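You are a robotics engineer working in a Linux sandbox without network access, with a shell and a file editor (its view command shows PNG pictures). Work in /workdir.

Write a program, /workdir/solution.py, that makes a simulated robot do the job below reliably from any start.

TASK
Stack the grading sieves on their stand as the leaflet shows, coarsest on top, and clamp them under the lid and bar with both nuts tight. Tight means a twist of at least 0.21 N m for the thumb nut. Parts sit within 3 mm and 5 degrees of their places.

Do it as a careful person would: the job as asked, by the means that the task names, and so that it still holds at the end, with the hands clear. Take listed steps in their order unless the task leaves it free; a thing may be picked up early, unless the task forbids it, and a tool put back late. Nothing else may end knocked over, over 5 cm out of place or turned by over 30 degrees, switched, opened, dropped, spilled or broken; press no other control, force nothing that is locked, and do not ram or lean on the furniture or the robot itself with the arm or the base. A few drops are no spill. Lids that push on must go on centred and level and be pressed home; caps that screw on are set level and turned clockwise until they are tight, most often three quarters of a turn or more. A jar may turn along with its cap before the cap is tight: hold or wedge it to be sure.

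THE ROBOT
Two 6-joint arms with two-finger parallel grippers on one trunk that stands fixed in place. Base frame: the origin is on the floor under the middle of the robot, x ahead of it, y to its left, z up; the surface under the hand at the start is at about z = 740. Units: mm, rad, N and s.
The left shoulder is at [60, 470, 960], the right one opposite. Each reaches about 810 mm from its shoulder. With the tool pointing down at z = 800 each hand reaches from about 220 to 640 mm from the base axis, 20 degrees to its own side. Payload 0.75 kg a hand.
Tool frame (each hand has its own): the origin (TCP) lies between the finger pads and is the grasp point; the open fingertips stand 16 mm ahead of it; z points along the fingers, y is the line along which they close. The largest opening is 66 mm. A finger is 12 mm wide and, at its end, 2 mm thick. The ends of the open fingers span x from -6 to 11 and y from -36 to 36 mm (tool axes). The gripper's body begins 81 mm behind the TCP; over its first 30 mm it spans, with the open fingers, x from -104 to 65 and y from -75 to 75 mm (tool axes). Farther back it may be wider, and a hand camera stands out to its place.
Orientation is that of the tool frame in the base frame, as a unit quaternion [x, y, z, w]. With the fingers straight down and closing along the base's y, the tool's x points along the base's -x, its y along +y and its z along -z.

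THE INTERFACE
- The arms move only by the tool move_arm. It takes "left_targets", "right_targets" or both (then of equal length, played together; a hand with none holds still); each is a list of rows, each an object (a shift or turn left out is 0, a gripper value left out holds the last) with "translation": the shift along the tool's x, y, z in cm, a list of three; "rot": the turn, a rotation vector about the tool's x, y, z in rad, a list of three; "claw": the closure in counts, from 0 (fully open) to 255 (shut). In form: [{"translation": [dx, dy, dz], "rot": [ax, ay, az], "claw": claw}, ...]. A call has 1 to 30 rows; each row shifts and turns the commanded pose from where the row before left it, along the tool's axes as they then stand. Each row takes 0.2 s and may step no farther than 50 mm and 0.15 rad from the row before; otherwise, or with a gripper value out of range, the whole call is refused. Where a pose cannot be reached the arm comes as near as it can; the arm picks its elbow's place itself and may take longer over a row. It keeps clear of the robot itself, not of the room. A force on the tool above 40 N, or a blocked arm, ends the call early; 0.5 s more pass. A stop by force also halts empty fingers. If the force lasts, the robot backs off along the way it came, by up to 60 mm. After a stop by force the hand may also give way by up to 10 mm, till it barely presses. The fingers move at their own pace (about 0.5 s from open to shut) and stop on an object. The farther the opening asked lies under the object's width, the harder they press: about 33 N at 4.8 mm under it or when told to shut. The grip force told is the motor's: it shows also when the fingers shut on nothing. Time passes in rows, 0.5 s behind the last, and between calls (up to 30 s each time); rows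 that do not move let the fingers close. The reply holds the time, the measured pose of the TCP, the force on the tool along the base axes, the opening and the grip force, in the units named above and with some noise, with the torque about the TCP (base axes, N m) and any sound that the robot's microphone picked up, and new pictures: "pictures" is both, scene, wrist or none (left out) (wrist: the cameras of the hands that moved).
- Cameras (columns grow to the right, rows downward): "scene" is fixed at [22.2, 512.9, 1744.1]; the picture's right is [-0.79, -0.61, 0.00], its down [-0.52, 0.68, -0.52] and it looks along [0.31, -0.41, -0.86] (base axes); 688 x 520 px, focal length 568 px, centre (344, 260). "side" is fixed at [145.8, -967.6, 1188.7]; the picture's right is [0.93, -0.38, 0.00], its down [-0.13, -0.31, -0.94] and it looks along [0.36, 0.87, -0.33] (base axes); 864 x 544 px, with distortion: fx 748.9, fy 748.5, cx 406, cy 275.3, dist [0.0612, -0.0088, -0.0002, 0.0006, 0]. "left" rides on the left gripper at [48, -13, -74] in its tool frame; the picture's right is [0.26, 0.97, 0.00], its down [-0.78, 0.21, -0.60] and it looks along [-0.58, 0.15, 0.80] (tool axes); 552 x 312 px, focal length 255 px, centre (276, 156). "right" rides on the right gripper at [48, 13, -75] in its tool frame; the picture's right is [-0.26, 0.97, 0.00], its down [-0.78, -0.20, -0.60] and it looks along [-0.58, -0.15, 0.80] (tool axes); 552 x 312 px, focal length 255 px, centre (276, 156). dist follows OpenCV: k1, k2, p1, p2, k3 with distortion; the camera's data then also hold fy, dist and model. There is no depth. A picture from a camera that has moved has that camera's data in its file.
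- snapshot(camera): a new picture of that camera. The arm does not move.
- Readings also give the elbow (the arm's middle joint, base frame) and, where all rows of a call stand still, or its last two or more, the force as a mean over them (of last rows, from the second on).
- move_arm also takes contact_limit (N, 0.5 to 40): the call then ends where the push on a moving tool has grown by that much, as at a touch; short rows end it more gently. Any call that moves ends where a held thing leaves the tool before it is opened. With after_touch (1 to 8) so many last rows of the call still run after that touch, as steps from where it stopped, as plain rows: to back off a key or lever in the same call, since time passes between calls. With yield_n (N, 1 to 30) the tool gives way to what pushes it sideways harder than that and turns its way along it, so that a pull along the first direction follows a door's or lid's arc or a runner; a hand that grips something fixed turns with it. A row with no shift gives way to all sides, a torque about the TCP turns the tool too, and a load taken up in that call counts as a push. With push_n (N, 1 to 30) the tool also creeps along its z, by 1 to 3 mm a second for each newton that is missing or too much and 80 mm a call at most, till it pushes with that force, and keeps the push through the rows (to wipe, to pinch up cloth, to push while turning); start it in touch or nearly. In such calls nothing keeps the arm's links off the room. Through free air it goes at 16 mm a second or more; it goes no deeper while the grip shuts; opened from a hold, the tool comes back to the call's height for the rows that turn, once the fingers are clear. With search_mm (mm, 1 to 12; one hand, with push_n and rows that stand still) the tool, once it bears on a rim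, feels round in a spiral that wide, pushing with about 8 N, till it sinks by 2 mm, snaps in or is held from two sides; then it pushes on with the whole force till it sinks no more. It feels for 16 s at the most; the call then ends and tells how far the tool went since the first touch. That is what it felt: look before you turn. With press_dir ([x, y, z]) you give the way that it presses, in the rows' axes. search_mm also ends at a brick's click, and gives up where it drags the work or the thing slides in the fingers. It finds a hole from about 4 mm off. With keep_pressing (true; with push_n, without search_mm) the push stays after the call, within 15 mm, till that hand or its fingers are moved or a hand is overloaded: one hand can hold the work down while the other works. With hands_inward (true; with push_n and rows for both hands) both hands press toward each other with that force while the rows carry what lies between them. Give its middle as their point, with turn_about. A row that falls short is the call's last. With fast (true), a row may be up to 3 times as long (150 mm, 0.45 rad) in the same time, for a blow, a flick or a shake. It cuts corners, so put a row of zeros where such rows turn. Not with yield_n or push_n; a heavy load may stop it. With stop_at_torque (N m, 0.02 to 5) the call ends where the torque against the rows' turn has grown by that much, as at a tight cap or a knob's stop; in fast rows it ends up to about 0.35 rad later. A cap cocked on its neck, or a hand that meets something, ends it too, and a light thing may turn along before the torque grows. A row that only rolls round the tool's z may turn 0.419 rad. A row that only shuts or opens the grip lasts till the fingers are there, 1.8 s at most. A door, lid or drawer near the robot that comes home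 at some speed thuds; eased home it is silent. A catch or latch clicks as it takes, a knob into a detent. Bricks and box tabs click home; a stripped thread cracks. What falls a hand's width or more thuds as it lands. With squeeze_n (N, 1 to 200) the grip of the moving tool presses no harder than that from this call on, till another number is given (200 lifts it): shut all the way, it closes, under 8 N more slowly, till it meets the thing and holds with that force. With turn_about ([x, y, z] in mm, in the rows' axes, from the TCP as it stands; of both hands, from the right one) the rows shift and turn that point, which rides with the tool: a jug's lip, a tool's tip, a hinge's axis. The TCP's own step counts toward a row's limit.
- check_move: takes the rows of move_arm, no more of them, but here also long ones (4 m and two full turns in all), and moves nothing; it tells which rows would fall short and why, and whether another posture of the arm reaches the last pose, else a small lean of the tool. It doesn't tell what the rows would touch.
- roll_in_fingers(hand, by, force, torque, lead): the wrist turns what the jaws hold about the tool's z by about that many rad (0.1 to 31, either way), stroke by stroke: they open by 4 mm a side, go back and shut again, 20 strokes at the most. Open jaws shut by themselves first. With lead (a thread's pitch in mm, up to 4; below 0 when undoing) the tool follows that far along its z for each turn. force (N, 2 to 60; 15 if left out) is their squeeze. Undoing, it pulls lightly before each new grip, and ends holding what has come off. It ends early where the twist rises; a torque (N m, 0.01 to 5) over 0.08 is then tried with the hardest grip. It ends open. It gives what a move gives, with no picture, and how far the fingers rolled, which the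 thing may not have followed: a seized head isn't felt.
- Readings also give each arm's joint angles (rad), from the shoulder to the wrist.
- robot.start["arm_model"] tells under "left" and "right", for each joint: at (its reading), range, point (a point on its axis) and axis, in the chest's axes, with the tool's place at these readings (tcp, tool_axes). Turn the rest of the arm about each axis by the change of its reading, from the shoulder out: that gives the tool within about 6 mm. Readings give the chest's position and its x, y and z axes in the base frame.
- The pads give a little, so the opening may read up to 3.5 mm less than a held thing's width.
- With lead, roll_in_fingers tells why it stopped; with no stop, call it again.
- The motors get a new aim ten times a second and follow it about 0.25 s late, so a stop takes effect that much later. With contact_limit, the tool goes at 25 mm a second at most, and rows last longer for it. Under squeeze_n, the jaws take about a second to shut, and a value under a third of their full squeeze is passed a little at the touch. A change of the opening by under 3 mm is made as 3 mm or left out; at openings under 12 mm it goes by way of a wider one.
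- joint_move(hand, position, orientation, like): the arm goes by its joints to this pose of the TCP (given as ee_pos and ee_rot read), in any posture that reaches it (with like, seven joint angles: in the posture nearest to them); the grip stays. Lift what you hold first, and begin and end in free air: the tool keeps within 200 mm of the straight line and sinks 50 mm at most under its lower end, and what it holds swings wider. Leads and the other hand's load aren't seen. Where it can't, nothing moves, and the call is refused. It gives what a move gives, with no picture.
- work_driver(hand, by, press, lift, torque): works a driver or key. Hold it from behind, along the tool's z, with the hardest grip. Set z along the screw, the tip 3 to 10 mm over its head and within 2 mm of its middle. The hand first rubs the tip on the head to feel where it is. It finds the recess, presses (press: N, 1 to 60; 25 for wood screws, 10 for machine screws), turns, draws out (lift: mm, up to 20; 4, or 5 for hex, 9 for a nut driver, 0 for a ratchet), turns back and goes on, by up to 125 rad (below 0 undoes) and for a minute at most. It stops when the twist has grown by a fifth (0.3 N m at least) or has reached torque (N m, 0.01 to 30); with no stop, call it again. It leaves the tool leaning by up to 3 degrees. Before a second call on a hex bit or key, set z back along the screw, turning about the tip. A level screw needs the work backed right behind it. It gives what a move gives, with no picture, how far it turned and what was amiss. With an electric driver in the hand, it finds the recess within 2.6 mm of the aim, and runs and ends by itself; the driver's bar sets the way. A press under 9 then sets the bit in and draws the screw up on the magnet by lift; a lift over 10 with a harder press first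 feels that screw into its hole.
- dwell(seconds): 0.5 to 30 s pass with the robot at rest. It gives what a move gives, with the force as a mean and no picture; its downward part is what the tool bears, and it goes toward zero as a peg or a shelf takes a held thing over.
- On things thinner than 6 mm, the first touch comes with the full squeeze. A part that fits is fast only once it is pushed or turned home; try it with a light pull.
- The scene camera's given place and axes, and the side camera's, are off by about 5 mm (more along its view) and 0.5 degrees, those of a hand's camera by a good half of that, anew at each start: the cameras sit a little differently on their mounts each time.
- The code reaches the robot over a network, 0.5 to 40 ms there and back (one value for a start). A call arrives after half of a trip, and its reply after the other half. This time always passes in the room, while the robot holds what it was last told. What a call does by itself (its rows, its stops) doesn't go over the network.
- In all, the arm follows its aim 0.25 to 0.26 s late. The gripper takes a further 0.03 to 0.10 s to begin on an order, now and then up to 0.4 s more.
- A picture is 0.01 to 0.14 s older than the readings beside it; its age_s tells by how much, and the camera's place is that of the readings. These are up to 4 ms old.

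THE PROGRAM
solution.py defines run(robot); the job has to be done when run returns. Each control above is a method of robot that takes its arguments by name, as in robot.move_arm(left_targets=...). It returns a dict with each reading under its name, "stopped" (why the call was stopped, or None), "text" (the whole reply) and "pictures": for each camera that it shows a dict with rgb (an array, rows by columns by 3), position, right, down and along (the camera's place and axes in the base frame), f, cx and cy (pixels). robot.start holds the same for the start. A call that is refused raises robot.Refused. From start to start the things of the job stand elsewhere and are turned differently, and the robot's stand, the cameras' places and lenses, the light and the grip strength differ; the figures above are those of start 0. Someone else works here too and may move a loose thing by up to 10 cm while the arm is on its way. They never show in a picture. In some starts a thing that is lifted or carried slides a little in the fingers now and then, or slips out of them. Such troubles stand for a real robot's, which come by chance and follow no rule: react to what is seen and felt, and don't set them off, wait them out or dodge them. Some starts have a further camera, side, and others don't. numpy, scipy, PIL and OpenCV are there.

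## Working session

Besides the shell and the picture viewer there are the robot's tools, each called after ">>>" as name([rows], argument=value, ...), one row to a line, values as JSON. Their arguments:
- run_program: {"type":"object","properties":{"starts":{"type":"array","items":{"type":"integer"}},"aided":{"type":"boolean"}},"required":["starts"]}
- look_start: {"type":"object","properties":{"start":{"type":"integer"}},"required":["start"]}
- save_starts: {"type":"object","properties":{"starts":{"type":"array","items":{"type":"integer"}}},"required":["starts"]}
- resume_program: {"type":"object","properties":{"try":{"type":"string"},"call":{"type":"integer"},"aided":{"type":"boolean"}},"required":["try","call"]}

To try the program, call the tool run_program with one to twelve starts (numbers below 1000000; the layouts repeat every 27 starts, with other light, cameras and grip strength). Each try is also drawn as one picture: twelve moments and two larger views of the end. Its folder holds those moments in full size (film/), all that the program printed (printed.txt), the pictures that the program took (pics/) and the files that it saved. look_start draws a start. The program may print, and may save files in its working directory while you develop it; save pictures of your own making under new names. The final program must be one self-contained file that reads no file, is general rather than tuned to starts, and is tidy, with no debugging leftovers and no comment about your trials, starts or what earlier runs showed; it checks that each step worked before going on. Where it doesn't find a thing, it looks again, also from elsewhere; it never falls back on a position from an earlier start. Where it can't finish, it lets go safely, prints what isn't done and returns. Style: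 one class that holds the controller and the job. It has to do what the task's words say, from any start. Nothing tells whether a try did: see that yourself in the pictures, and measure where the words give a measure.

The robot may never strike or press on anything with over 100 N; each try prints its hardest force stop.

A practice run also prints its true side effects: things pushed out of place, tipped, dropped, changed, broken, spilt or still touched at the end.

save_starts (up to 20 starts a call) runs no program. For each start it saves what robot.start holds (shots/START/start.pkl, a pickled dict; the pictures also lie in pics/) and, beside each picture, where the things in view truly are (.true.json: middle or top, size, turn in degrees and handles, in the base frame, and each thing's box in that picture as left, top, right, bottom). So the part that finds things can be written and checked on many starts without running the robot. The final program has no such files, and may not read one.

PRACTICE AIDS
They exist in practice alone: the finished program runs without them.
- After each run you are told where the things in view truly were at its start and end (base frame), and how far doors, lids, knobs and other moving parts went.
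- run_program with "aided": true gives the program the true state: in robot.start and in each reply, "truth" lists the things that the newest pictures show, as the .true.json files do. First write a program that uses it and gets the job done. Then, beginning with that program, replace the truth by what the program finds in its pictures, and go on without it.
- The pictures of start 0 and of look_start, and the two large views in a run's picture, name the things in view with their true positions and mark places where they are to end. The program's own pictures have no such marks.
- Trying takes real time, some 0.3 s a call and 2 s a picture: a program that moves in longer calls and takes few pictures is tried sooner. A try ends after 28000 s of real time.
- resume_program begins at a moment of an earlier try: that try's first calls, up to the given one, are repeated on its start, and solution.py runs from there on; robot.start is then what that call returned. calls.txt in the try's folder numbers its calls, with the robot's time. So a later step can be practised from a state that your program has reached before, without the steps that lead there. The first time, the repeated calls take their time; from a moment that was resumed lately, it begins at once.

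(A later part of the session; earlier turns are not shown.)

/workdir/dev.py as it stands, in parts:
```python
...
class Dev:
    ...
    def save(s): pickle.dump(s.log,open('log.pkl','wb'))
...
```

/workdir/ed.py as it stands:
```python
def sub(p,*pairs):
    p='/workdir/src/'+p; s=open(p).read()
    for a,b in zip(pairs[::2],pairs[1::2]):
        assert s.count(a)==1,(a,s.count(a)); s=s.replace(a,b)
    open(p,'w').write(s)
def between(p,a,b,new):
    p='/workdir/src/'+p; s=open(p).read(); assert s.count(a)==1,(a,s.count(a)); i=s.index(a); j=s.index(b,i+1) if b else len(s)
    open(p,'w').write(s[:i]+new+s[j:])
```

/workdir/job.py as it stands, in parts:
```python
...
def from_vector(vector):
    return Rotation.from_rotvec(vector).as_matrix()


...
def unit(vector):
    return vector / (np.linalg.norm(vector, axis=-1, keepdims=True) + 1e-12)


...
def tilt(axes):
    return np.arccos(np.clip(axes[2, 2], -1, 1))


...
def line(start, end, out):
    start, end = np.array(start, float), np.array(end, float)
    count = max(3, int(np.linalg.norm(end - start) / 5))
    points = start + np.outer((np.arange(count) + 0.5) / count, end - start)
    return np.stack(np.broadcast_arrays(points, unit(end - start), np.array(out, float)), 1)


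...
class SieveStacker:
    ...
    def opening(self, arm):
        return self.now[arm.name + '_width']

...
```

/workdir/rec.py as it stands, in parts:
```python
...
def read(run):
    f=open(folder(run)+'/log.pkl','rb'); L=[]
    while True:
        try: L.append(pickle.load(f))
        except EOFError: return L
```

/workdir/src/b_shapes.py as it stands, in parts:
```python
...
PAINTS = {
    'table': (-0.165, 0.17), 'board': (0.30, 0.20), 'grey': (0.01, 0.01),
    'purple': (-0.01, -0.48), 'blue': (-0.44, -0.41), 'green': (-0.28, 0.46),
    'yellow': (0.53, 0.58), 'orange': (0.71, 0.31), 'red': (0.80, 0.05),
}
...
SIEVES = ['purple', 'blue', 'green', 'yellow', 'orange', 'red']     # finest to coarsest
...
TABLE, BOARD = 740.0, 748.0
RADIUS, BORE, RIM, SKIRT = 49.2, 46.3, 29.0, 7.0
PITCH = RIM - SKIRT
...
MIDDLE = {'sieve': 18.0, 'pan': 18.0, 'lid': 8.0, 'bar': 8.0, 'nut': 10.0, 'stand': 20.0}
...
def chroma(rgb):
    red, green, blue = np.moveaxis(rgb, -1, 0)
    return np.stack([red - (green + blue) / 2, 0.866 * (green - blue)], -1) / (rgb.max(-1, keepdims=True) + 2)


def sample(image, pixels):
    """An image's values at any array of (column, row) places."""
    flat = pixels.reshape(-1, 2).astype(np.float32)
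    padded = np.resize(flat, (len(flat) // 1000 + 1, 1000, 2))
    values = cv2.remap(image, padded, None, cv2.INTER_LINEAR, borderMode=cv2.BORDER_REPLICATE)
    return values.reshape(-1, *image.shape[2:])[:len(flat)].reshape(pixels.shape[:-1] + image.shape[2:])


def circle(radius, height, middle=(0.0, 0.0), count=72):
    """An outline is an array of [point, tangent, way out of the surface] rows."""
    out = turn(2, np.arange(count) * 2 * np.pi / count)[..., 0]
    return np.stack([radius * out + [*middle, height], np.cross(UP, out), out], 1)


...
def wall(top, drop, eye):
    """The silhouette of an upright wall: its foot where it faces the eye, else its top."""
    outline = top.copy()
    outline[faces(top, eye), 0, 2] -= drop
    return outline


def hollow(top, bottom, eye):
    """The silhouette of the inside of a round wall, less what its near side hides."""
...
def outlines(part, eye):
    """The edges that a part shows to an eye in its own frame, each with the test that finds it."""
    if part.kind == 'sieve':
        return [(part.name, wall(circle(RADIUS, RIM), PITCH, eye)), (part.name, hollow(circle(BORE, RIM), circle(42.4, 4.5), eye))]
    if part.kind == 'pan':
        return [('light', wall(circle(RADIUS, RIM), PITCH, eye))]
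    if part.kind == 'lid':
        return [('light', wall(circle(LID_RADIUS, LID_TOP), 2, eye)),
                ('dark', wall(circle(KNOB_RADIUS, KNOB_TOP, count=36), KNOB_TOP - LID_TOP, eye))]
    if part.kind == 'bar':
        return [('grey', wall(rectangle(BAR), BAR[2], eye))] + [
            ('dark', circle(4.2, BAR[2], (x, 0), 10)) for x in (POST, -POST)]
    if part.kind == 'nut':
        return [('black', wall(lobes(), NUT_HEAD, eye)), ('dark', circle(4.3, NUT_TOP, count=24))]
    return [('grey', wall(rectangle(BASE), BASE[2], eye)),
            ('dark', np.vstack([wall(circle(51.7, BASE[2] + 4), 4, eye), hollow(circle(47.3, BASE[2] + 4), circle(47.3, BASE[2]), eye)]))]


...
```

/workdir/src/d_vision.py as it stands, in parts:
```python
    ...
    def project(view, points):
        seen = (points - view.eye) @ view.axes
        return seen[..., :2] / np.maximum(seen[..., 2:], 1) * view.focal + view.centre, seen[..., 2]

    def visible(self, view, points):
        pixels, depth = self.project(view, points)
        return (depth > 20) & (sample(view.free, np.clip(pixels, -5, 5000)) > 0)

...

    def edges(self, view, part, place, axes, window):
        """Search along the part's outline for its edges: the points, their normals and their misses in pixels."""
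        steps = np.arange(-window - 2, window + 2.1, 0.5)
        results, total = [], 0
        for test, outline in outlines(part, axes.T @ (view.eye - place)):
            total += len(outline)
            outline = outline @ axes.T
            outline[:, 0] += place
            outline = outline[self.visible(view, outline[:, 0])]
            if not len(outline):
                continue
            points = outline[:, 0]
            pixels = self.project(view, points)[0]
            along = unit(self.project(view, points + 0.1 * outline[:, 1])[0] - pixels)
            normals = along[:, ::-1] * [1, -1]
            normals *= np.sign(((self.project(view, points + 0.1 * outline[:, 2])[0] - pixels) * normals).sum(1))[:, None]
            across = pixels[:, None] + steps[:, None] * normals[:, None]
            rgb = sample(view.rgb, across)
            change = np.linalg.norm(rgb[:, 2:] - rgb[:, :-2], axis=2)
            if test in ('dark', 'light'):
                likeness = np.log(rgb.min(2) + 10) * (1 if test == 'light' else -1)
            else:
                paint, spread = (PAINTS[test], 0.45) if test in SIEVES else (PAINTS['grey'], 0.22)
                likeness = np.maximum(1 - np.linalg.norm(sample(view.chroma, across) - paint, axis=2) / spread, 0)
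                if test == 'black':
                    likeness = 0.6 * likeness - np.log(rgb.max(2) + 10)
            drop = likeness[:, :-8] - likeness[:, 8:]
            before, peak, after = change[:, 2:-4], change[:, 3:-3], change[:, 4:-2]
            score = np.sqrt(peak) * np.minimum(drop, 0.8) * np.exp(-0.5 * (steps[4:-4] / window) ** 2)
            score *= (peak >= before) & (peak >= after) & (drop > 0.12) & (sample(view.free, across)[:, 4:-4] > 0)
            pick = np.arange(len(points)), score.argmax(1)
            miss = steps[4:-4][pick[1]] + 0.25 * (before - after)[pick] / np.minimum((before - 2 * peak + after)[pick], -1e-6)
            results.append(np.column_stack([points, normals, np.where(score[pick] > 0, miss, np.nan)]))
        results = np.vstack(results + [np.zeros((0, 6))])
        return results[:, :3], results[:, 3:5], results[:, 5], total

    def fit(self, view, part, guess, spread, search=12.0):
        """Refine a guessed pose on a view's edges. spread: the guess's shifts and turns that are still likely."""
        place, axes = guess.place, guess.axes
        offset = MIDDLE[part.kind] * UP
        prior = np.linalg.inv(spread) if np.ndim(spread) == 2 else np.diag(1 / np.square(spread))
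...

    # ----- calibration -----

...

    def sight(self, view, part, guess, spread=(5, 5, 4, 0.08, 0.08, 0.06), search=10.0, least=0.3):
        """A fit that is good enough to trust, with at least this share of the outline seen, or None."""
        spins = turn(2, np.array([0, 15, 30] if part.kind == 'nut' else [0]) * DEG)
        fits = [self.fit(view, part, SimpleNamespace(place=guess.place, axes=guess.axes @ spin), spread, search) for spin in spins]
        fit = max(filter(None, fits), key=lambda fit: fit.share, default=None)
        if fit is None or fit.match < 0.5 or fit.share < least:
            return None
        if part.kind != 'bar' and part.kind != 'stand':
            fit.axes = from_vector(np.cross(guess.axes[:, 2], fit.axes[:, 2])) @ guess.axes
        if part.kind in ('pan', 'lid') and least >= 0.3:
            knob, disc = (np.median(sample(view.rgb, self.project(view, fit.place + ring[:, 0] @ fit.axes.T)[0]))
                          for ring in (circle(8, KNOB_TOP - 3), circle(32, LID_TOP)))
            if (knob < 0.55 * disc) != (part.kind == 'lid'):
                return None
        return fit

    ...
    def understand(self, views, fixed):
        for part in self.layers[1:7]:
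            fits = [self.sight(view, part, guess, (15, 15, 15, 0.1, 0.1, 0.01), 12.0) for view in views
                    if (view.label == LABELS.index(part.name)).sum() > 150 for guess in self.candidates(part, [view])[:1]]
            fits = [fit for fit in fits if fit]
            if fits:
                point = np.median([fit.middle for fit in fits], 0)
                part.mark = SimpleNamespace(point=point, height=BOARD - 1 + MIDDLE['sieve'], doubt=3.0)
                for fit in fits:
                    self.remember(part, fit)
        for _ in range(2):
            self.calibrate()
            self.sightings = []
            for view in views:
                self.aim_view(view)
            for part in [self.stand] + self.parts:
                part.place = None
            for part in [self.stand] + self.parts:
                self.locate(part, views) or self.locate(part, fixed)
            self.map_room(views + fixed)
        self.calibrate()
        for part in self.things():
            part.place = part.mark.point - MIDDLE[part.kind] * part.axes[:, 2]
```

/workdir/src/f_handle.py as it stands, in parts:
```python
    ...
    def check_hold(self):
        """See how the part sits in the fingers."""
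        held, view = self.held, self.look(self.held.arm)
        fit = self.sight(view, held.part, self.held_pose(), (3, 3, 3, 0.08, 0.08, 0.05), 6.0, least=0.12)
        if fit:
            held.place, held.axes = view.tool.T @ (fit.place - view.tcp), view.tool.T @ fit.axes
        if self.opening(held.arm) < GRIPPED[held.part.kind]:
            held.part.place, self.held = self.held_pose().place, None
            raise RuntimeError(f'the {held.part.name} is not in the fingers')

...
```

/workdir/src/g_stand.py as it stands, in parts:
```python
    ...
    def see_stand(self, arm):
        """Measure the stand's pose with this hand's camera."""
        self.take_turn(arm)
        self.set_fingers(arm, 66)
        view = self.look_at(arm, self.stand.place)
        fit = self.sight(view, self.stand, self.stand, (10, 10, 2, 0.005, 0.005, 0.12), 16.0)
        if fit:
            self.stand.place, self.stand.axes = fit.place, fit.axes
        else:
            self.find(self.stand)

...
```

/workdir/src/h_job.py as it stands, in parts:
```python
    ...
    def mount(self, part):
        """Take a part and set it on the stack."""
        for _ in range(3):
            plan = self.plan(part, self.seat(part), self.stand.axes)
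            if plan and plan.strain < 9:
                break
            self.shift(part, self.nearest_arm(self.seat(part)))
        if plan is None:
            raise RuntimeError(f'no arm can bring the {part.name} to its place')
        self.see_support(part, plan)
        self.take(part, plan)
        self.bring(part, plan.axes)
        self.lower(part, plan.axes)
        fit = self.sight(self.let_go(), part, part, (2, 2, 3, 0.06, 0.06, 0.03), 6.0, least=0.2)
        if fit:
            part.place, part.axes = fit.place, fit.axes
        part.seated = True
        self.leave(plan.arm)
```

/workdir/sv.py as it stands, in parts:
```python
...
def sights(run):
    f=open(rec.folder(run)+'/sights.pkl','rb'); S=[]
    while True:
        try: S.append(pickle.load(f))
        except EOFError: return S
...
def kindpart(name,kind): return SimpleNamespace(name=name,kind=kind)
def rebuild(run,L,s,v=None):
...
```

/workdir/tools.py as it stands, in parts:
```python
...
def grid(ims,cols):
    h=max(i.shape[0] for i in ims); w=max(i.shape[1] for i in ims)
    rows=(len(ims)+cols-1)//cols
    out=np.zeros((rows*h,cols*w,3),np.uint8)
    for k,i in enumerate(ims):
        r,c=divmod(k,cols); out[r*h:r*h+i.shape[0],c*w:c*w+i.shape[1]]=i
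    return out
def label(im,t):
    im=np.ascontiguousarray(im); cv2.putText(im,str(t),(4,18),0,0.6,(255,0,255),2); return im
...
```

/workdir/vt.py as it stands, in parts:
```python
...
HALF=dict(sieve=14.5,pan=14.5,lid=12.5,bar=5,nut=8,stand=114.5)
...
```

View /workdir/v/a.png

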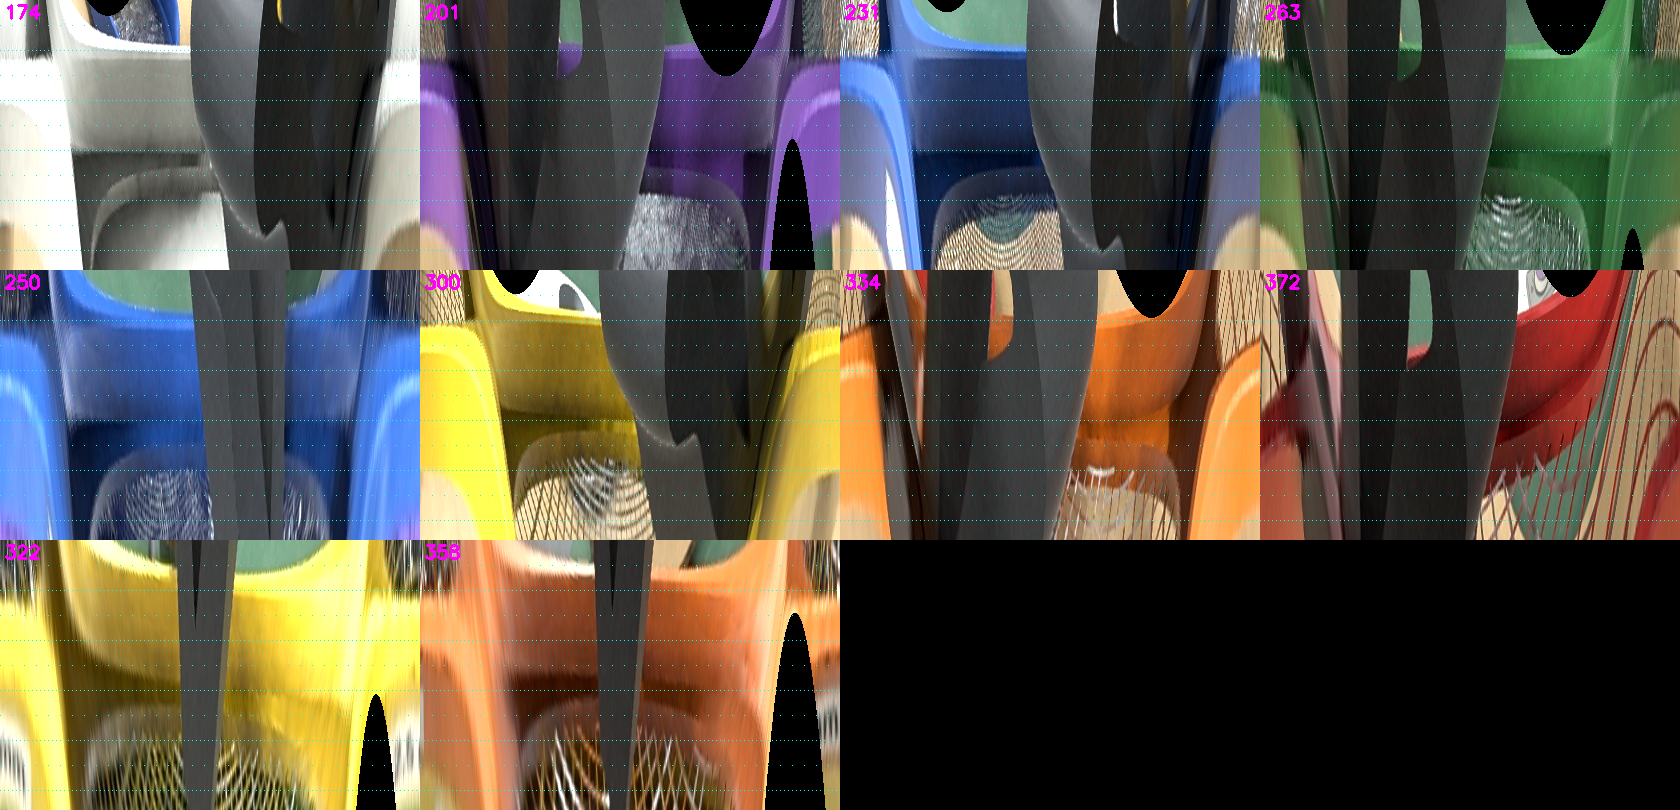

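```bash
cd /workdir && python - <<'EOF'
from ed import *
between('b_shapes.py',"    if part.kind == 'sieve':\n        return [(part.name","    if part.kind == 'lid':\n        return [('light'",'''    if part.kind in ('sieve', 'pan'):
        inside = hollow(circle(BORE, RIM - 0.3), circle(BORE, LEDGE), eye)
        paint, near = part.name if part.kind == 'sieve' else 'light', inside[:, 0, 2] > LEDGE
        return [(paint, wall(circle(RADIUS, RIM), PITCH - 0.5, eye)), (paint, inside[near]), ('light', inside[~near])]
''')
sub('b_shapes.py',"RADIUS, BORE, RIM, SKIRT = 49.2, 46.3, 29.0, 7.0","RADIUS, BORE, RIM, LEDGE, SKIRT = 49.1, 46.2, 29.0, 9.7, 7.0")
sub('d_vision.py',"""            along = unit(self.project(view, points + 0.1 * outline[:, 1])[0] - pixels)
            normals = along[:, ::-1] * [1, -1]
""","""            along = self.project(view, points + (0.4 if part.kind == 'nut' else 1.0) * outline[:, 1])[0] - pixels
            normals = unit(along[:, ::-1] * [1, -1])
""","""            rgb = sample(view.rgb, across)
""","""            rgb = np.median([sample(view.rgb, across + k * along[:, None]) for k in (-1.8, -0.9, 0, 0.9, 1.8)], 0)
""","np.linalg.norm(sample(view.chroma, across) - paint","np.linalg.norm(chroma(rgb) - paint")
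EOF
cat > t16.py <<'EOF'
"refit all logged sights of given kinds from perturbed guesses; print error vs truth and scatter"
from sv import *
rng=np.random.default_rng(0)
for run in sys.argv[2:]:
    L=rec.read(run); seen=set(); v=None
    for s in sights(run):
        if s[2] not in sys.argv[1] or s[0] in seen: continue
        seen.add(s[0]); v,w=rebuild(run,L,s,v); part=kindpart(*s[1:3]); P,R=s[7] or s[6]
        t=min([t for t in w.truth if t['name'].split()[-1]==s[2]],key=lambda t:np.linalg.norm(t['centre']-P-HALF[s[2]]*UP))
        F=[v.sight(w,part,SimpleNamespace(place=P+rng.normal(size=3)*[3,3,2],axes=from_vector(rng.normal(size=3)*[.03,.03,0])@R),(4,4,3,.08,.08,.05),9,least=.1) for _ in range(6)]
        G=[f for f in F if f]
        if not G: print(s[0],s[1],'NONE'); continue
        C=np.array([f.place+HALF[s[2]]*f.axes[:,2] for f in G]); b=max(G,key=lambda f:f.share)
        print(s[0],s[1][:3],'h' if v.opening(w.arm)<10 else ' ',len(G),'err',b.place+HALF[s[2]]*b.axes[:,2]-t['centre'],'sc %.1f t%.1f/%d m%.2f s%.2f'%(np.linalg.norm(C-np.median(C,0),axis=1).max(),tilt(b.axes)/DEG,t['tilt'],b.match,b.share))
EOF
python t16.py sieve,pan 016 017 | sed 's/\[ /[/; s/  */ /g' | paste - - 
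```

```text
165 pan 6 err [-0.7 3. 1.2] sc 0.0 t0.5/0 m1.00 s0.77	167 pan 6 err [-0.4 2.5 0.8] sc 0.0 t0.5/0 m0.94 s0.68
174 pan h 6 err [-0.7 3.1 -0.6] sc 0.1 t0.9/1 m0.94 s0.51	177 pan h 5 err [1.1 2.1 -1.6] sc 0.0 t0.4/0 m0.79 s0.44
179 pan h 6 err [-0.1 0.9 -1.3] sc 0.1 t0.7/0 m0.81 s0.44	182 pan h 5 err [-0.5 2.4 -0.7] sc 0.0 t0.2/0 m0.78 s0.43
185 pan h 4 err [0.6 1.7 -2. ] sc 0.1 t4.0/4 m0.80 s0.44	188 pan 5 err [0.1 1.4 -0.8] sc 0.0 t3.8/4 m0.83 s0.57
194 pur 6 err [-1.4 -1.5 1.5] sc 0.1 t1.2/0 m0.82 s0.56	196 pur 6 err [-1.9 -2.4 0.4] sc 0.0 t1.3/0 m0.88 s0.59
201 pur h 6 err [-2.2 -2. -1.2] sc 0.0 t2.5/1 m0.81 s0.30	203 pur h 6 err [1.2 2.6 -1.9] sc 0.1 t0.5/1 m0.73 s0.27
205 pur h 6 err [1.1 3.2 -1.3] sc 1.7 t0.8/1 m0.71 s0.26	212 pur h 6 err [0.5 3.5 -2.2] sc 2.2 t0.8/1 m0.69 s0.25
215 pur h 6 err [0.4 2.7 -1.2] sc 0.1 t2.9/3 m0.71 s0.26	218 pur 6 err [0.5 2.7 -1.5] sc 0.0 t3.6/3 m0.79 s0.44
224 blu 6 err [-0.1 3.1 2.1] sc 0.1 t0.8/0 m0.82 s0.63	226 blu 6 err [-0.2 2.3 1.4] sc 0.0 t0.8/0 m0.72 s0.54
231 blu h 6 err [-1.1 2.5 1.3] sc 7.1 t0.6/0 m0.73 s0.39	234 blu h 6 err [-0.4 1.6 -2.6] sc 0.0 t0.6/1 m0.82 s0.44
236 blu h 6 err [-0.8 2. -1.3] sc 0.1 t0.6/1 m0.79 s0.42	244 blu h 6 err [-0.5 1.2 -1.7] sc 0.0 t1.0/1 m0.81 s0.43
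247 blu h 6 err [0.3 1.7 -2.4] sc 0.0 t0.6/0 m0.79 s0.42	250 blu 6 err [0.5 1.8 -0.3] sc 0.0 t0.9/0 m0.89 s0.69
256 gre 6 err [-1.6 2.4 -0.4] sc 0.0 t0.2/0 m0.78 s0.52	258 gre 5 err [-1.5 2. -0.6] sc 0.0 t0.2/0 m0.77 s0.54
263 gre h 3 err [-1. 2.6 -2.5] sc 0.1 t0.4/0 m0.83 s0.35	265 gre h 5 err [1. 2.3 -1.2] sc 0.2 t0.5/1 m0.75 s0.31
267 gre h 6 err [1.4 3.6 -1.7] sc 1.3 t0.4/1 m0.69 s0.29	273 gre h 4 err [1.5 2.5 -1. ] sc 0.1 t0.4/0 m0.77 s0.33
275 gre h 6 err [1.2 2.8 -2.1] sc 0.5 t0.8/0 m0.72 s0.30	278 gre 5 err [1. 2.3 -0.2] sc 0.0 t0.7/0 m0.77 s0.51
284 yel 6 err [-1.1 1. 2.3] sc 0.0 t0.6/0 m0.79 s0.66	286 yellow NONE
285 gre 6 err [-0.6 2.4 -0.5] sc 0.0 t0.6/0 m0.89 s0.68	289 yel 6 err [-0.8 1.4 2.4] sc 0.1 t0.6/0 m0.81 s0.67
291 yel 6 err [-0.7 2. 1.6] sc 0.0 t0.5/0 m0.89 s0.69	300 yel h 4 err [-1.1 2. 0.1] sc 0.0 t0.5/0 m0.82 s0.46
303 yel h 5 err [0.4 2.2 -2.4] sc 0.0 t1.0/1 m0.87 s0.47	306 yel h 6 err [0.1 1.4 -2. ] sc 0.0 t0.6/1 m0.84 s0.46
312 yel h 5 err [-0.3 1.7 -1.2] sc 0.0 t0.5/0 m0.81 s0.43	315 yel 6 err [-1. 2.6 -0.2] sc 0.0 t0.6/0 m0.87 s0.64
322 yel 6 err [2. 1.5 -3.8] sc 6.1 t2.3/0 m0.62 s0.51	326 ora 6 err [-1.5 -1.1 0.6] sc 0.1 t1.0/0 m0.85 s0.58
328 ora 6 err [-1.6 -1.4 0. ] sc 0.5 t0.6/0 m0.80 s0.60	334 ora h 3 err [-1.6 -2.2 -0.5] sc 0.0 t0.3/0 m0.86 s0.36
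336 ora h 1 err [1.6 2.6 -2. ] sc 0.0 t0.5/2 m0.61 s0.25	339 ora h 5 err [0.4 3.1 -0.5] sc 0.3 t2.4/2 m0.72 s0.31
345 ora h 6 err [0.7 3.4 -0.9] sc 3.2 t0.6/1 m0.67 s0.29	348 ora 4 err [0.8 2.7 -1. ] sc 0.1 t0.3/0 m0.67 s0.48
353 ora 3 err [2. 2.6 0.3] sc 0.0 t0.1/0 m0.61 s0.49	358 ora 5 err [2.3 2.2 -0.2] sc 0.0 t0.1/0 m0.67 s0.51
362 red 6 err [-0.5 3.4 -0.6] sc 0.0 t0.3/0 m0.81 s0.61	364 red 6 err [-0.3 2.7 -0.6] sc 0.0 t0.2/0 m0.81 s0.57
372 red h 1 err [0.4 3. -2.6] sc 0.0 t1.1/1 m0.80 s0.29	374 red h 1 err [2.8 2. -1.4] sc 0.0 t0.9/1 m0.76 s0.26
377 red NONE	380 red NONE
383 red NONE	390 red 6 err [0.2 2.1 -0.7] sc 5.1 t15.3/15 m0.91 s0.59
```

```bash
cd /workdir && python - <<'EOF'
from ed import *
between('d_vision.py',"    def edges(","    # ----- calibration -----",'''    def edges(self, view, part, place, axes, window):
        """Edges across the part's outline within so many pixels: how good, how far off, and how a move shifts them."""
        steps = np.arange(-window - 2, window + 2.1, 0.5)
        scores, misses, rows, total = [], [], [], 0
        for test, outline in outlines(part, axes.T @ (view.eye - place)):
            total += len(outline)
            outline = outline @ axes.T
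            outline = outline[self.visible(view, place + outline[:, 0])] if len(outline) else outline
            if not len(outline):
                continue
            points = place + outline[:, 0]
            pixels, depth = self.project(view, points)
            along = self.project(view, points + (0.4 if part.kind == 'nut' else 1.0) * outline[:, 1])[0] - pixels
            normals = unit(along[:, ::-1] * [1, -1])
            normals *= np.sign(((self.project(view, points + 0.1 * outline[:, 2])[0] - pixels) * normals).sum(1))[:, None]
            across = pixels[:, None] + steps[:, None] * normals[:, None]
            rgb = np.median([sample(view.rgb, across + k * along[:, None]) for k in (-1.8, -0.9, 0, 0.9, 1.8)], 0)
            change = np.linalg.norm(rgb[:, 2:] - rgb[:, :-2], axis=2)
            before, peak, after = change[:, 2:-4], change[:, 3:-3], change[:, 4:-2]
            like = likeness(rgb, test)
            drop = like[:, :-8] - like[:, 8:]
            found = (peak >= before) & (peak >= after) & (drop > 0.1) & (sample(view.free, across)[:, 4:-4] > 0)
            scores.append(found * np.sqrt(peak) * np.minimum(drop, 0.8))
            misses.append(steps[4:-4] + 0.25 * (before - after) / np.minimum(before - 2 * peak + after, -1e-6))
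            lever = np.column_stack([normals * view.focal, -((pixels - view.centre) * normals).sum(1)])
            lever = lever / depth[:, None] @ view.axes.T
            rows.append(np.hstack([lever, np.cross(outline[:, 0] - MIDDLE[part.kind] * axes[:, 2], lever)]))
        if sum(map(len, rows)) < 12:
            return None
        return SimpleNamespace(score=np.vstack(scores), miss=np.vstack(misses), rows=np.vstack(rows), steps=steps[4:-4], total=total)

    @staticmethod
    def likeliest_move(edges, spread):
        """The move of a part, out of many tried, that lays most of its outline on edges."""
        random = np.random.default_rng(0)
        score = edges.score / (0.6 * edges.score.max(1, keepdims=True) + 0.6)
        moves, scatter = np.zeros((1, 6)), 1.3
        for blur in np.geomspace(max(edges.steps[-1] / 6, 1.2), 0.8, 4):
            moves = moves[random.integers(len(moves), size=1500)] + scatter * random.normal(size=(1500, 6))
            field = (score[:, None] * np.exp(-0.5 * ((edges.steps[:, None] - edges.steps) / blur) ** 2)).max(2)
            index = np.rint(2 * (edges.rows * spread @ moves.T - edges.steps[0])).astype(int) + 1
            value = np.take_along_axis(np.pad(field, ((0, 0), (1, 1))), index.clip(0, len(edges.steps) + 1), 1).sum(0)
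            moves, scatter = moves[np.argsort(0.4 * (moves ** 2).sum(1) - value)[:25]], scatter * 0.42
        return moves[0] * spread

    def fit(self, view, part, guess, spread):
        """Fit a part's outline to a view. spread: the shifts and turns from the guess that are still likely."""
        spread, offset = np.array(spread, float), MIDDLE[part.kind] * UP
        middle, axes, moved = guess.place + guess.axes @ offset, guess.axes, np.zeros(6)
        widest = np.clip(3 * spread[0] * view.focal / np.linalg.norm(middle - view.eye), 5, 32)
        for window in (widest, 4.0, 3.0, 2.5):
            edges = self.edges(view, part, middle - axes @ offset, axes, window)
            if edges is None or edges.score.any(1).sum() < 12:
                return None
            if window == widest:
                step = self.likeliest_move(edges, spread)
            else:
                found = edges.score.any(1)
                pick = (edges.score * np.exp(-0.5 * (edges.steps / window) ** 2))[found].argmax(1)
                miss, rows = edges.miss[found, pick], edges.rows[found]
                step, scale = np.zeros(6), window * 0.3
                for _ in range(6):
                    weight = 1 / (1 + ((miss - rows @ step) / scale) ** 2) ** 2 / scale ** 2
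                    information = rows.T @ (rows * weight[:, None]) + np.diag(spread ** -2)
                    step = np.linalg.solve(information, rows.T @ (weight * miss) - moved / spread ** 2)
            middle, axes, moved = middle + step[:3], from_vector(step[3:]) @ axes, moved + step
        good = (abs(miss - rows @ step) < 1.0).sum()
        return SimpleNamespace(place=middle - axes @ offset, axes=axes, middle=middle, doubt=np.linalg.inv(information),
                               match=good / len(found), share=good / edges.total, view=view)

''')
sub('b_shapes.py',"def sample(image, pixels):",'''def likeness(rgb, test):
    """How much pixels look like the inner side of an edge of this sort."""
    if test in ('dark', 'light'):
        return np.log(rgb.sum(-1) + 30) * (1 if test == 'light' else -1)
    paint, spread = (PAINTS[test], 0.45) if test in SIEVES else (PAINTS['grey'], 0.22)
    like = np.maximum(1 - np.linalg.norm(chroma(rgb) - paint, axis=-1) / spread, 0)
    return 0.6 * like - np.log(rgb.max(-1) + 10) if test == 'black' else like


def sample(image, pixels):''',"""    if test in ('dark', 'light'):
        return np.log(rgb.sum(-1) + 30) * (1 if test == 'light' else -1)
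""","""    if test in ('dark', 'light', 'shade'):
        return np.log((rgb.mean(-1) if test == 'shade' else rgb.min(-1)) + 10) * (-1 if test == 'dark' else 1)
""","('light', inside[~near])","('shade', inside[~near])")
sub('d_vision.py',"0.06), search=10.0, least=0.3):","0.06), least=0.3):","@ spin), spread, search)","@ spin), spread)","fit.match < 0.5 or","fit.match < 0.4 or","(15, 15, 15, 0.1, 0.1, 0.01), 12.0)","(8, 8, 12, 0.08, 0.08, 0.01))")
sub('f_handle.py',"(3, 3, 3, 0.08, 0.08, 0.05), 6.0, least","(4, 4, 3, 0.06, 0.06, 0.05), least")
sub('g_stand.py',"0.12), 16.0)","0.12))")
sub('h_job.py',"0.03), 6.0, least","0.03), least")
EOF
sed -i 's/,.05),9,least/,.05),least/' t16.py; time python t16.py sieve,pan 016 017 | sed 's/\[ /[/; s/  */ /g' | paste - - 
```

```text
165 pan 6 err [-0.7 3. 1.1] sc 0.0 t0.5/0 m1.00 s0.77	167 pan 6 err [-0.4 2.5 0.8] sc 0.0 t0.5/0 m0.96 s0.69
174 pan h 6 err [-0.7 3. -0.6] sc 0.1 t0.8/1 m0.94 s0.51	177 pan h 6 err [1. 2.1 -1.5] sc 0.1 t0.4/0 m0.79 s0.44
179 pan h 6 err [-0.1 0.9 -1.3] sc 0.1 t0.6/0 m0.81 s0.44	182 pan h 6 err [-0.5 2.4 -0.7] sc 0.0 t0.2/0 m0.79 s0.44
185 pan h 6 err [0.6 1.7 -2. ] sc 0.1 t3.9/4 m0.83 s0.44	188 pan 6 err [0.1 1.4 -0.9] sc 0.0 t3.8/4 m0.84 s0.58
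194 pur 6 err [-1.4 -1.5 1.6] sc 0.5 t1.3/0 m0.78 s0.53	196 pur 6 err [-1.9 -2.4 0.4] sc 0.0 t1.3/0 m0.83 s0.56
201 pur h 6 err [-2.2 -2. -1.2] sc 0.6 t2.6/1 m0.75 s0.28	203 pur h 6 err [1.2 2.6 -1.9] sc 1.0 t0.6/1 m0.69 s0.25
205 pur h 6 err [1.1 3.3 -1.3] sc 0.0 t0.8/1 m0.69 s0.25	212 pur h 6 err [0.4 3.6 -2.1] sc 0.1 t0.7/1 m0.65 s0.24
215 pur h 6 err [0.4 2.7 -1.2] sc 0.8 t2.9/3 m0.65 s0.24	218 pur 6 err [0.5 2.8 -1.4] sc 0.0 t3.5/3 m0.78 s0.44
224 blu 6 err [-0.1 3.1 2.2] sc 0.1 t0.8/0 m0.79 s0.60	226 blu 6 err [-0.2 2.3 1.4] sc 0.1 t0.8/0 m0.71 s0.53
231 blu h 6 err [-1.1 2.6 1.4] sc 0.3 t0.6/0 m0.72 s0.38	234 blu h 6 err [-0.4 1.7 -2.6] sc 0.1 t0.6/1 m0.76 s0.40
236 blu h 6 err [-0.8 2. -1.4] sc 0.1 t0.6/1 m0.77 s0.41	244 blu h 6 err [-0.5 1.2 -1.7] sc 0.1 t0.9/1 m0.76 s0.41
247 blu h 6 err [0.3 1.7 -2.3] sc 0.1 t0.6/0 m0.75 s0.40	250 blu 6 err [0.5 1.8 -0.3] sc 0.0 t1.0/0 m0.85 s0.65
256 gre 6 err [-1.6 2.4 -0.4] sc 0.0 t0.2/0 m0.80 s0.54	258 gre 6 err [-1.5 2. -0.6] sc 0.0 t0.2/0 m0.78 s0.54
263 gre h 6 err [-1. 2.6 -2.5] sc 1.8 t0.3/0 m0.80 s0.33	265 gre h 6 err [0.9 2.3 -1. ] sc 0.2 t0.4/1 m0.75 s0.31
267 gre h 6 err [1.3 3.6 -1.7] sc 0.3 t0.5/1 m0.71 s0.30	273 gre h 6 err [1.4 2.5 -1. ] sc 2.4 t0.4/0 m0.76 s0.32
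275 gre h 6 err [1.1 2.8 -2. ] sc 1.9 t0.8/0 m0.69 s0.29	278 gre 6 err [0.9 2.3 -0.1] sc 0.0 t0.7/0 m0.73 s0.48
284 yel 6 err [-1.1 1. 2.3] sc 0.0 t0.6/0 m0.82 s0.69	286 yellow NONE
285 gre 6 err [-0.6 2.4 -0.5] sc 0.0 t0.5/0 m0.85 s0.65	289 yel 6 err [-0.8 1.4 2.4] sc 0.0 t0.5/0 m0.80 s0.66
291 yel 6 err [-0.7 2. 1.6] sc 0.0 t0.5/0 m0.86 s0.67	300 yel h 6 err [-1.1 2. 0.2] sc 0.8 t0.5/0 m0.81 s0.46
303 yel h 6 err [0.4 2.2 -2.3] sc 0.0 t1.0/1 m0.76 s0.41	306 yel h 6 err [0.1 1.4 -2. ] sc 0.0 t0.7/1 m0.77 s0.42
312 yel h 6 err [-0.3 1.7 -1.2] sc 0.0 t0.5/0 m0.73 s0.39	315 yel 6 err [-1.1 2.6 -0.2] sc 0.0 t0.6/0 m0.83 s0.61
322 yel 6 err [0.2 2.6 -0.6] sc 3.8 t0.1/0 m0.62 s0.51	326 ora 6 err [-1.5 -1.1 0.6] sc 0.0 t1.1/0 m0.79 s0.54
328 ora 6 err [-1.6 -1.4 0. ] sc 0.0 t0.6/0 m0.74 s0.55	334 ora h 6 err [-1.6 -2.1 -0.6] sc 4.5 t0.3/0 m0.68 s0.29
336 ora h 5 err [0.9 2.5 -1. ] sc 3.2 t1.9/2 m0.60 s0.25	339 ora h 6 err [0.3 3.2 -0.4] sc 2.5 t2.4/2 m0.67 s0.29
345 ora h 6 err [0.8 3.4 -0.7] sc 3.3 t0.3/1 m0.63 s0.27	348 ora 6 err [0.7 2.7 -1. ] sc 0.1 t0.4/0 m0.65 s0.47
353 ora 6 err [2. 2.5 0.2] sc 0.1 t0.1/0 m0.62 s0.50	358 ora 6 err [2.3 2.2 -0.2] sc 3.5 t0.1/0 m0.70 s0.53
362 red 6 err [-0.5 3.4 -0.6] sc 0.0 t0.3/0 m0.83 s0.63	364 red 6 err [-0.2 2.7 -0.6] sc 0.0 t0.2/0 m0.82 s0.58
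372 red h 5 err [0.4 3. -2.6] sc 2.6 t1.1/1 m0.75 s0.27	374 red h 4 err [2.7 2.1 -1.3] sc 1.4 t0.9/1 m0.80 s0.28
377 red h 4 err [2.4 3.1 -0.9] sc 2.0 t0.5/1 m0.64 s0.23	380 red h 1 err [0.5 1.4 -3.4] sc 0.0 t6.1/4 m0.45 s0.18
383 red 6 err [2.1 1. -5.2] sc 5.5 t13.0/15 m0.52 s0.35	390 red 6 err [0.7 2.4 -1.1] sc 4.4 t14.9/15 m0.89 s0.58
real	0m11.838s
user	0m21.784s
sys	0m0.428s
```

```bash
cd /workdir && cat > t17.py <<'EOF'
"per-point edge picks: run k x0 w calls"
from sv import *
rng=np.random.default_rng(0)
run,k,x0,wd=sys.argv[1],*map(int,sys.argv[2:5]); L=rec.read(run); S=sights(run); ims=[]
for n in sys.argv[5:]:
    n,_,name=n.partition(':'); s=[s for s in S if s[0]==int(n) and name in s[1]][0]; v,w=rebuild(run,L,s); part=kindpart(*s[1:3]); P,R=s[7] or s[6]
    F=[v.fit(w,part,SimpleNamespace(place=P+rng.normal(size=3)*[3,3,2],axes=from_vector(rng.normal(size=3)*[.03,.03,0])@R),(4,4,3,.08,.08,.05)) for _ in range(12)]
    F=[f for f in F if f]; f=max(F,key=lambda f:f.share); print(n,sorted([(round(g.share,2),round(float(np.linalg.norm(g.middle-f.middle)),1)) for g in F])[::-1])
    im=up(w.raw,k).copy(); pts=[];nr=[]
    for t,o in outlines(part,f.axes.T@(w.eye-f.place)):
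        o=o@f.axes.T; o=o[v.visible(w,f.place+o[:,0])] if len(o) else o
        if len(o): px=v.project(w,f.place+o[:,0])[0]; pts.append(px); a=v.project(w,f.place+o[:,0]+o[:,1])[0]-px; n_=unit(a[:,::-1]*[1,-1]); nr.append(n_*np.sign(((v.project(w,f.place+o[:,0]+.1*o[:,2])[0]-px)*n_).sum(1))[:,None])
    pts,nr=np.vstack(pts),np.vstack(nr); e=v.edges(w,part,f.place,f.axes,6.)
    for p,n_,sc,ms in zip(pts,nr,e.score,e.miss):
        q=lambda x:tuple(np.int32(np.rint((x+.5)*k-.5)))
        if not sc.any(): cv2.circle(im,q(p),2,(0,0,0),-1); continue
        m=ms[sc.argmax()]; cv2.line(im,q(p),q(p+m*n_),(255,255,255),1); cv2.circle(im,q(p+m*n_),2,(0,255,0) if abs(m)<1 else (0,0,255),-1)
    ims.append(label(im[:int(sys.argv[0] and 230)*k,x0*k:(x0+wd)*k].copy(),n))
save('a',grid(ims,max(1,1800//(wd*k))))
EOF
python t17.py 017 3 262 290 322 336 358 377
```

```text
322 [(np.float64(0.51), 0.0), (np.float64(0.51), 0.0), (np.float64(0.51), 0.0), (np.float64(0.51), 0.0), (np.float64(0.5), 0.0), (np.float64(0.5), 0.0), (np.float64(0.5), 0.0), (np.float64(0.5), 0.0), (np.float64(0.5), 0.0), (np.float64(0.49), 3.8), (np.float64(0.47), 3.8), (np.float64(0.4), 11.7)]
336 [(np.float64(0.28), 0.0), (np.float64(0.26), 2.1), (np.float64(0.25), 2.2), (np.float64(0.25), 2.2), (np.float64(0.25), 2.1), (np.float64(0.25), 2.1), (np.float64(0.25), 2.1), (np.float64(0.25), 0.4), (np.float64(0.24), 2.2), (np.float64(0.24), 2.1), (np.float64(0.24), 2.0), (np.float64(0.23), 2.2)]
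358 [(np.float64(0.53), 0.0), (np.float64(0.52), 0.0), (np.float64(0.52), 0.0), (np.float64(0.52), 0.0), (np.float64(0.52), 0.0), (np.float64(0.52), 0.0), (np.float64(0.52), 0.0), (np.float64(0.51), 0.0), (np.float64(0.51), 0.0), (np.float64(0.51), 0.0), (np.float64(0.51), 0.0), (np.float64(0.5), 0.0)]
377 [(np.float64(0.25), 0.0), (np.float64(0.24), 0.4), (np.float64(0.19), 3.2), (np.float64(0.18), 11.8), (np.float64(0.17), 6.5), (np.float64(0.16), 12.9), (np.float64(0.16), 12.2), (np.float64(0.16), 2.2), (np.float64(0.15), 8.1), (np.float64(0.14), 13.0), (np.float64(0.14), 10.0), (np.float64(0.14), 8.3)]
```

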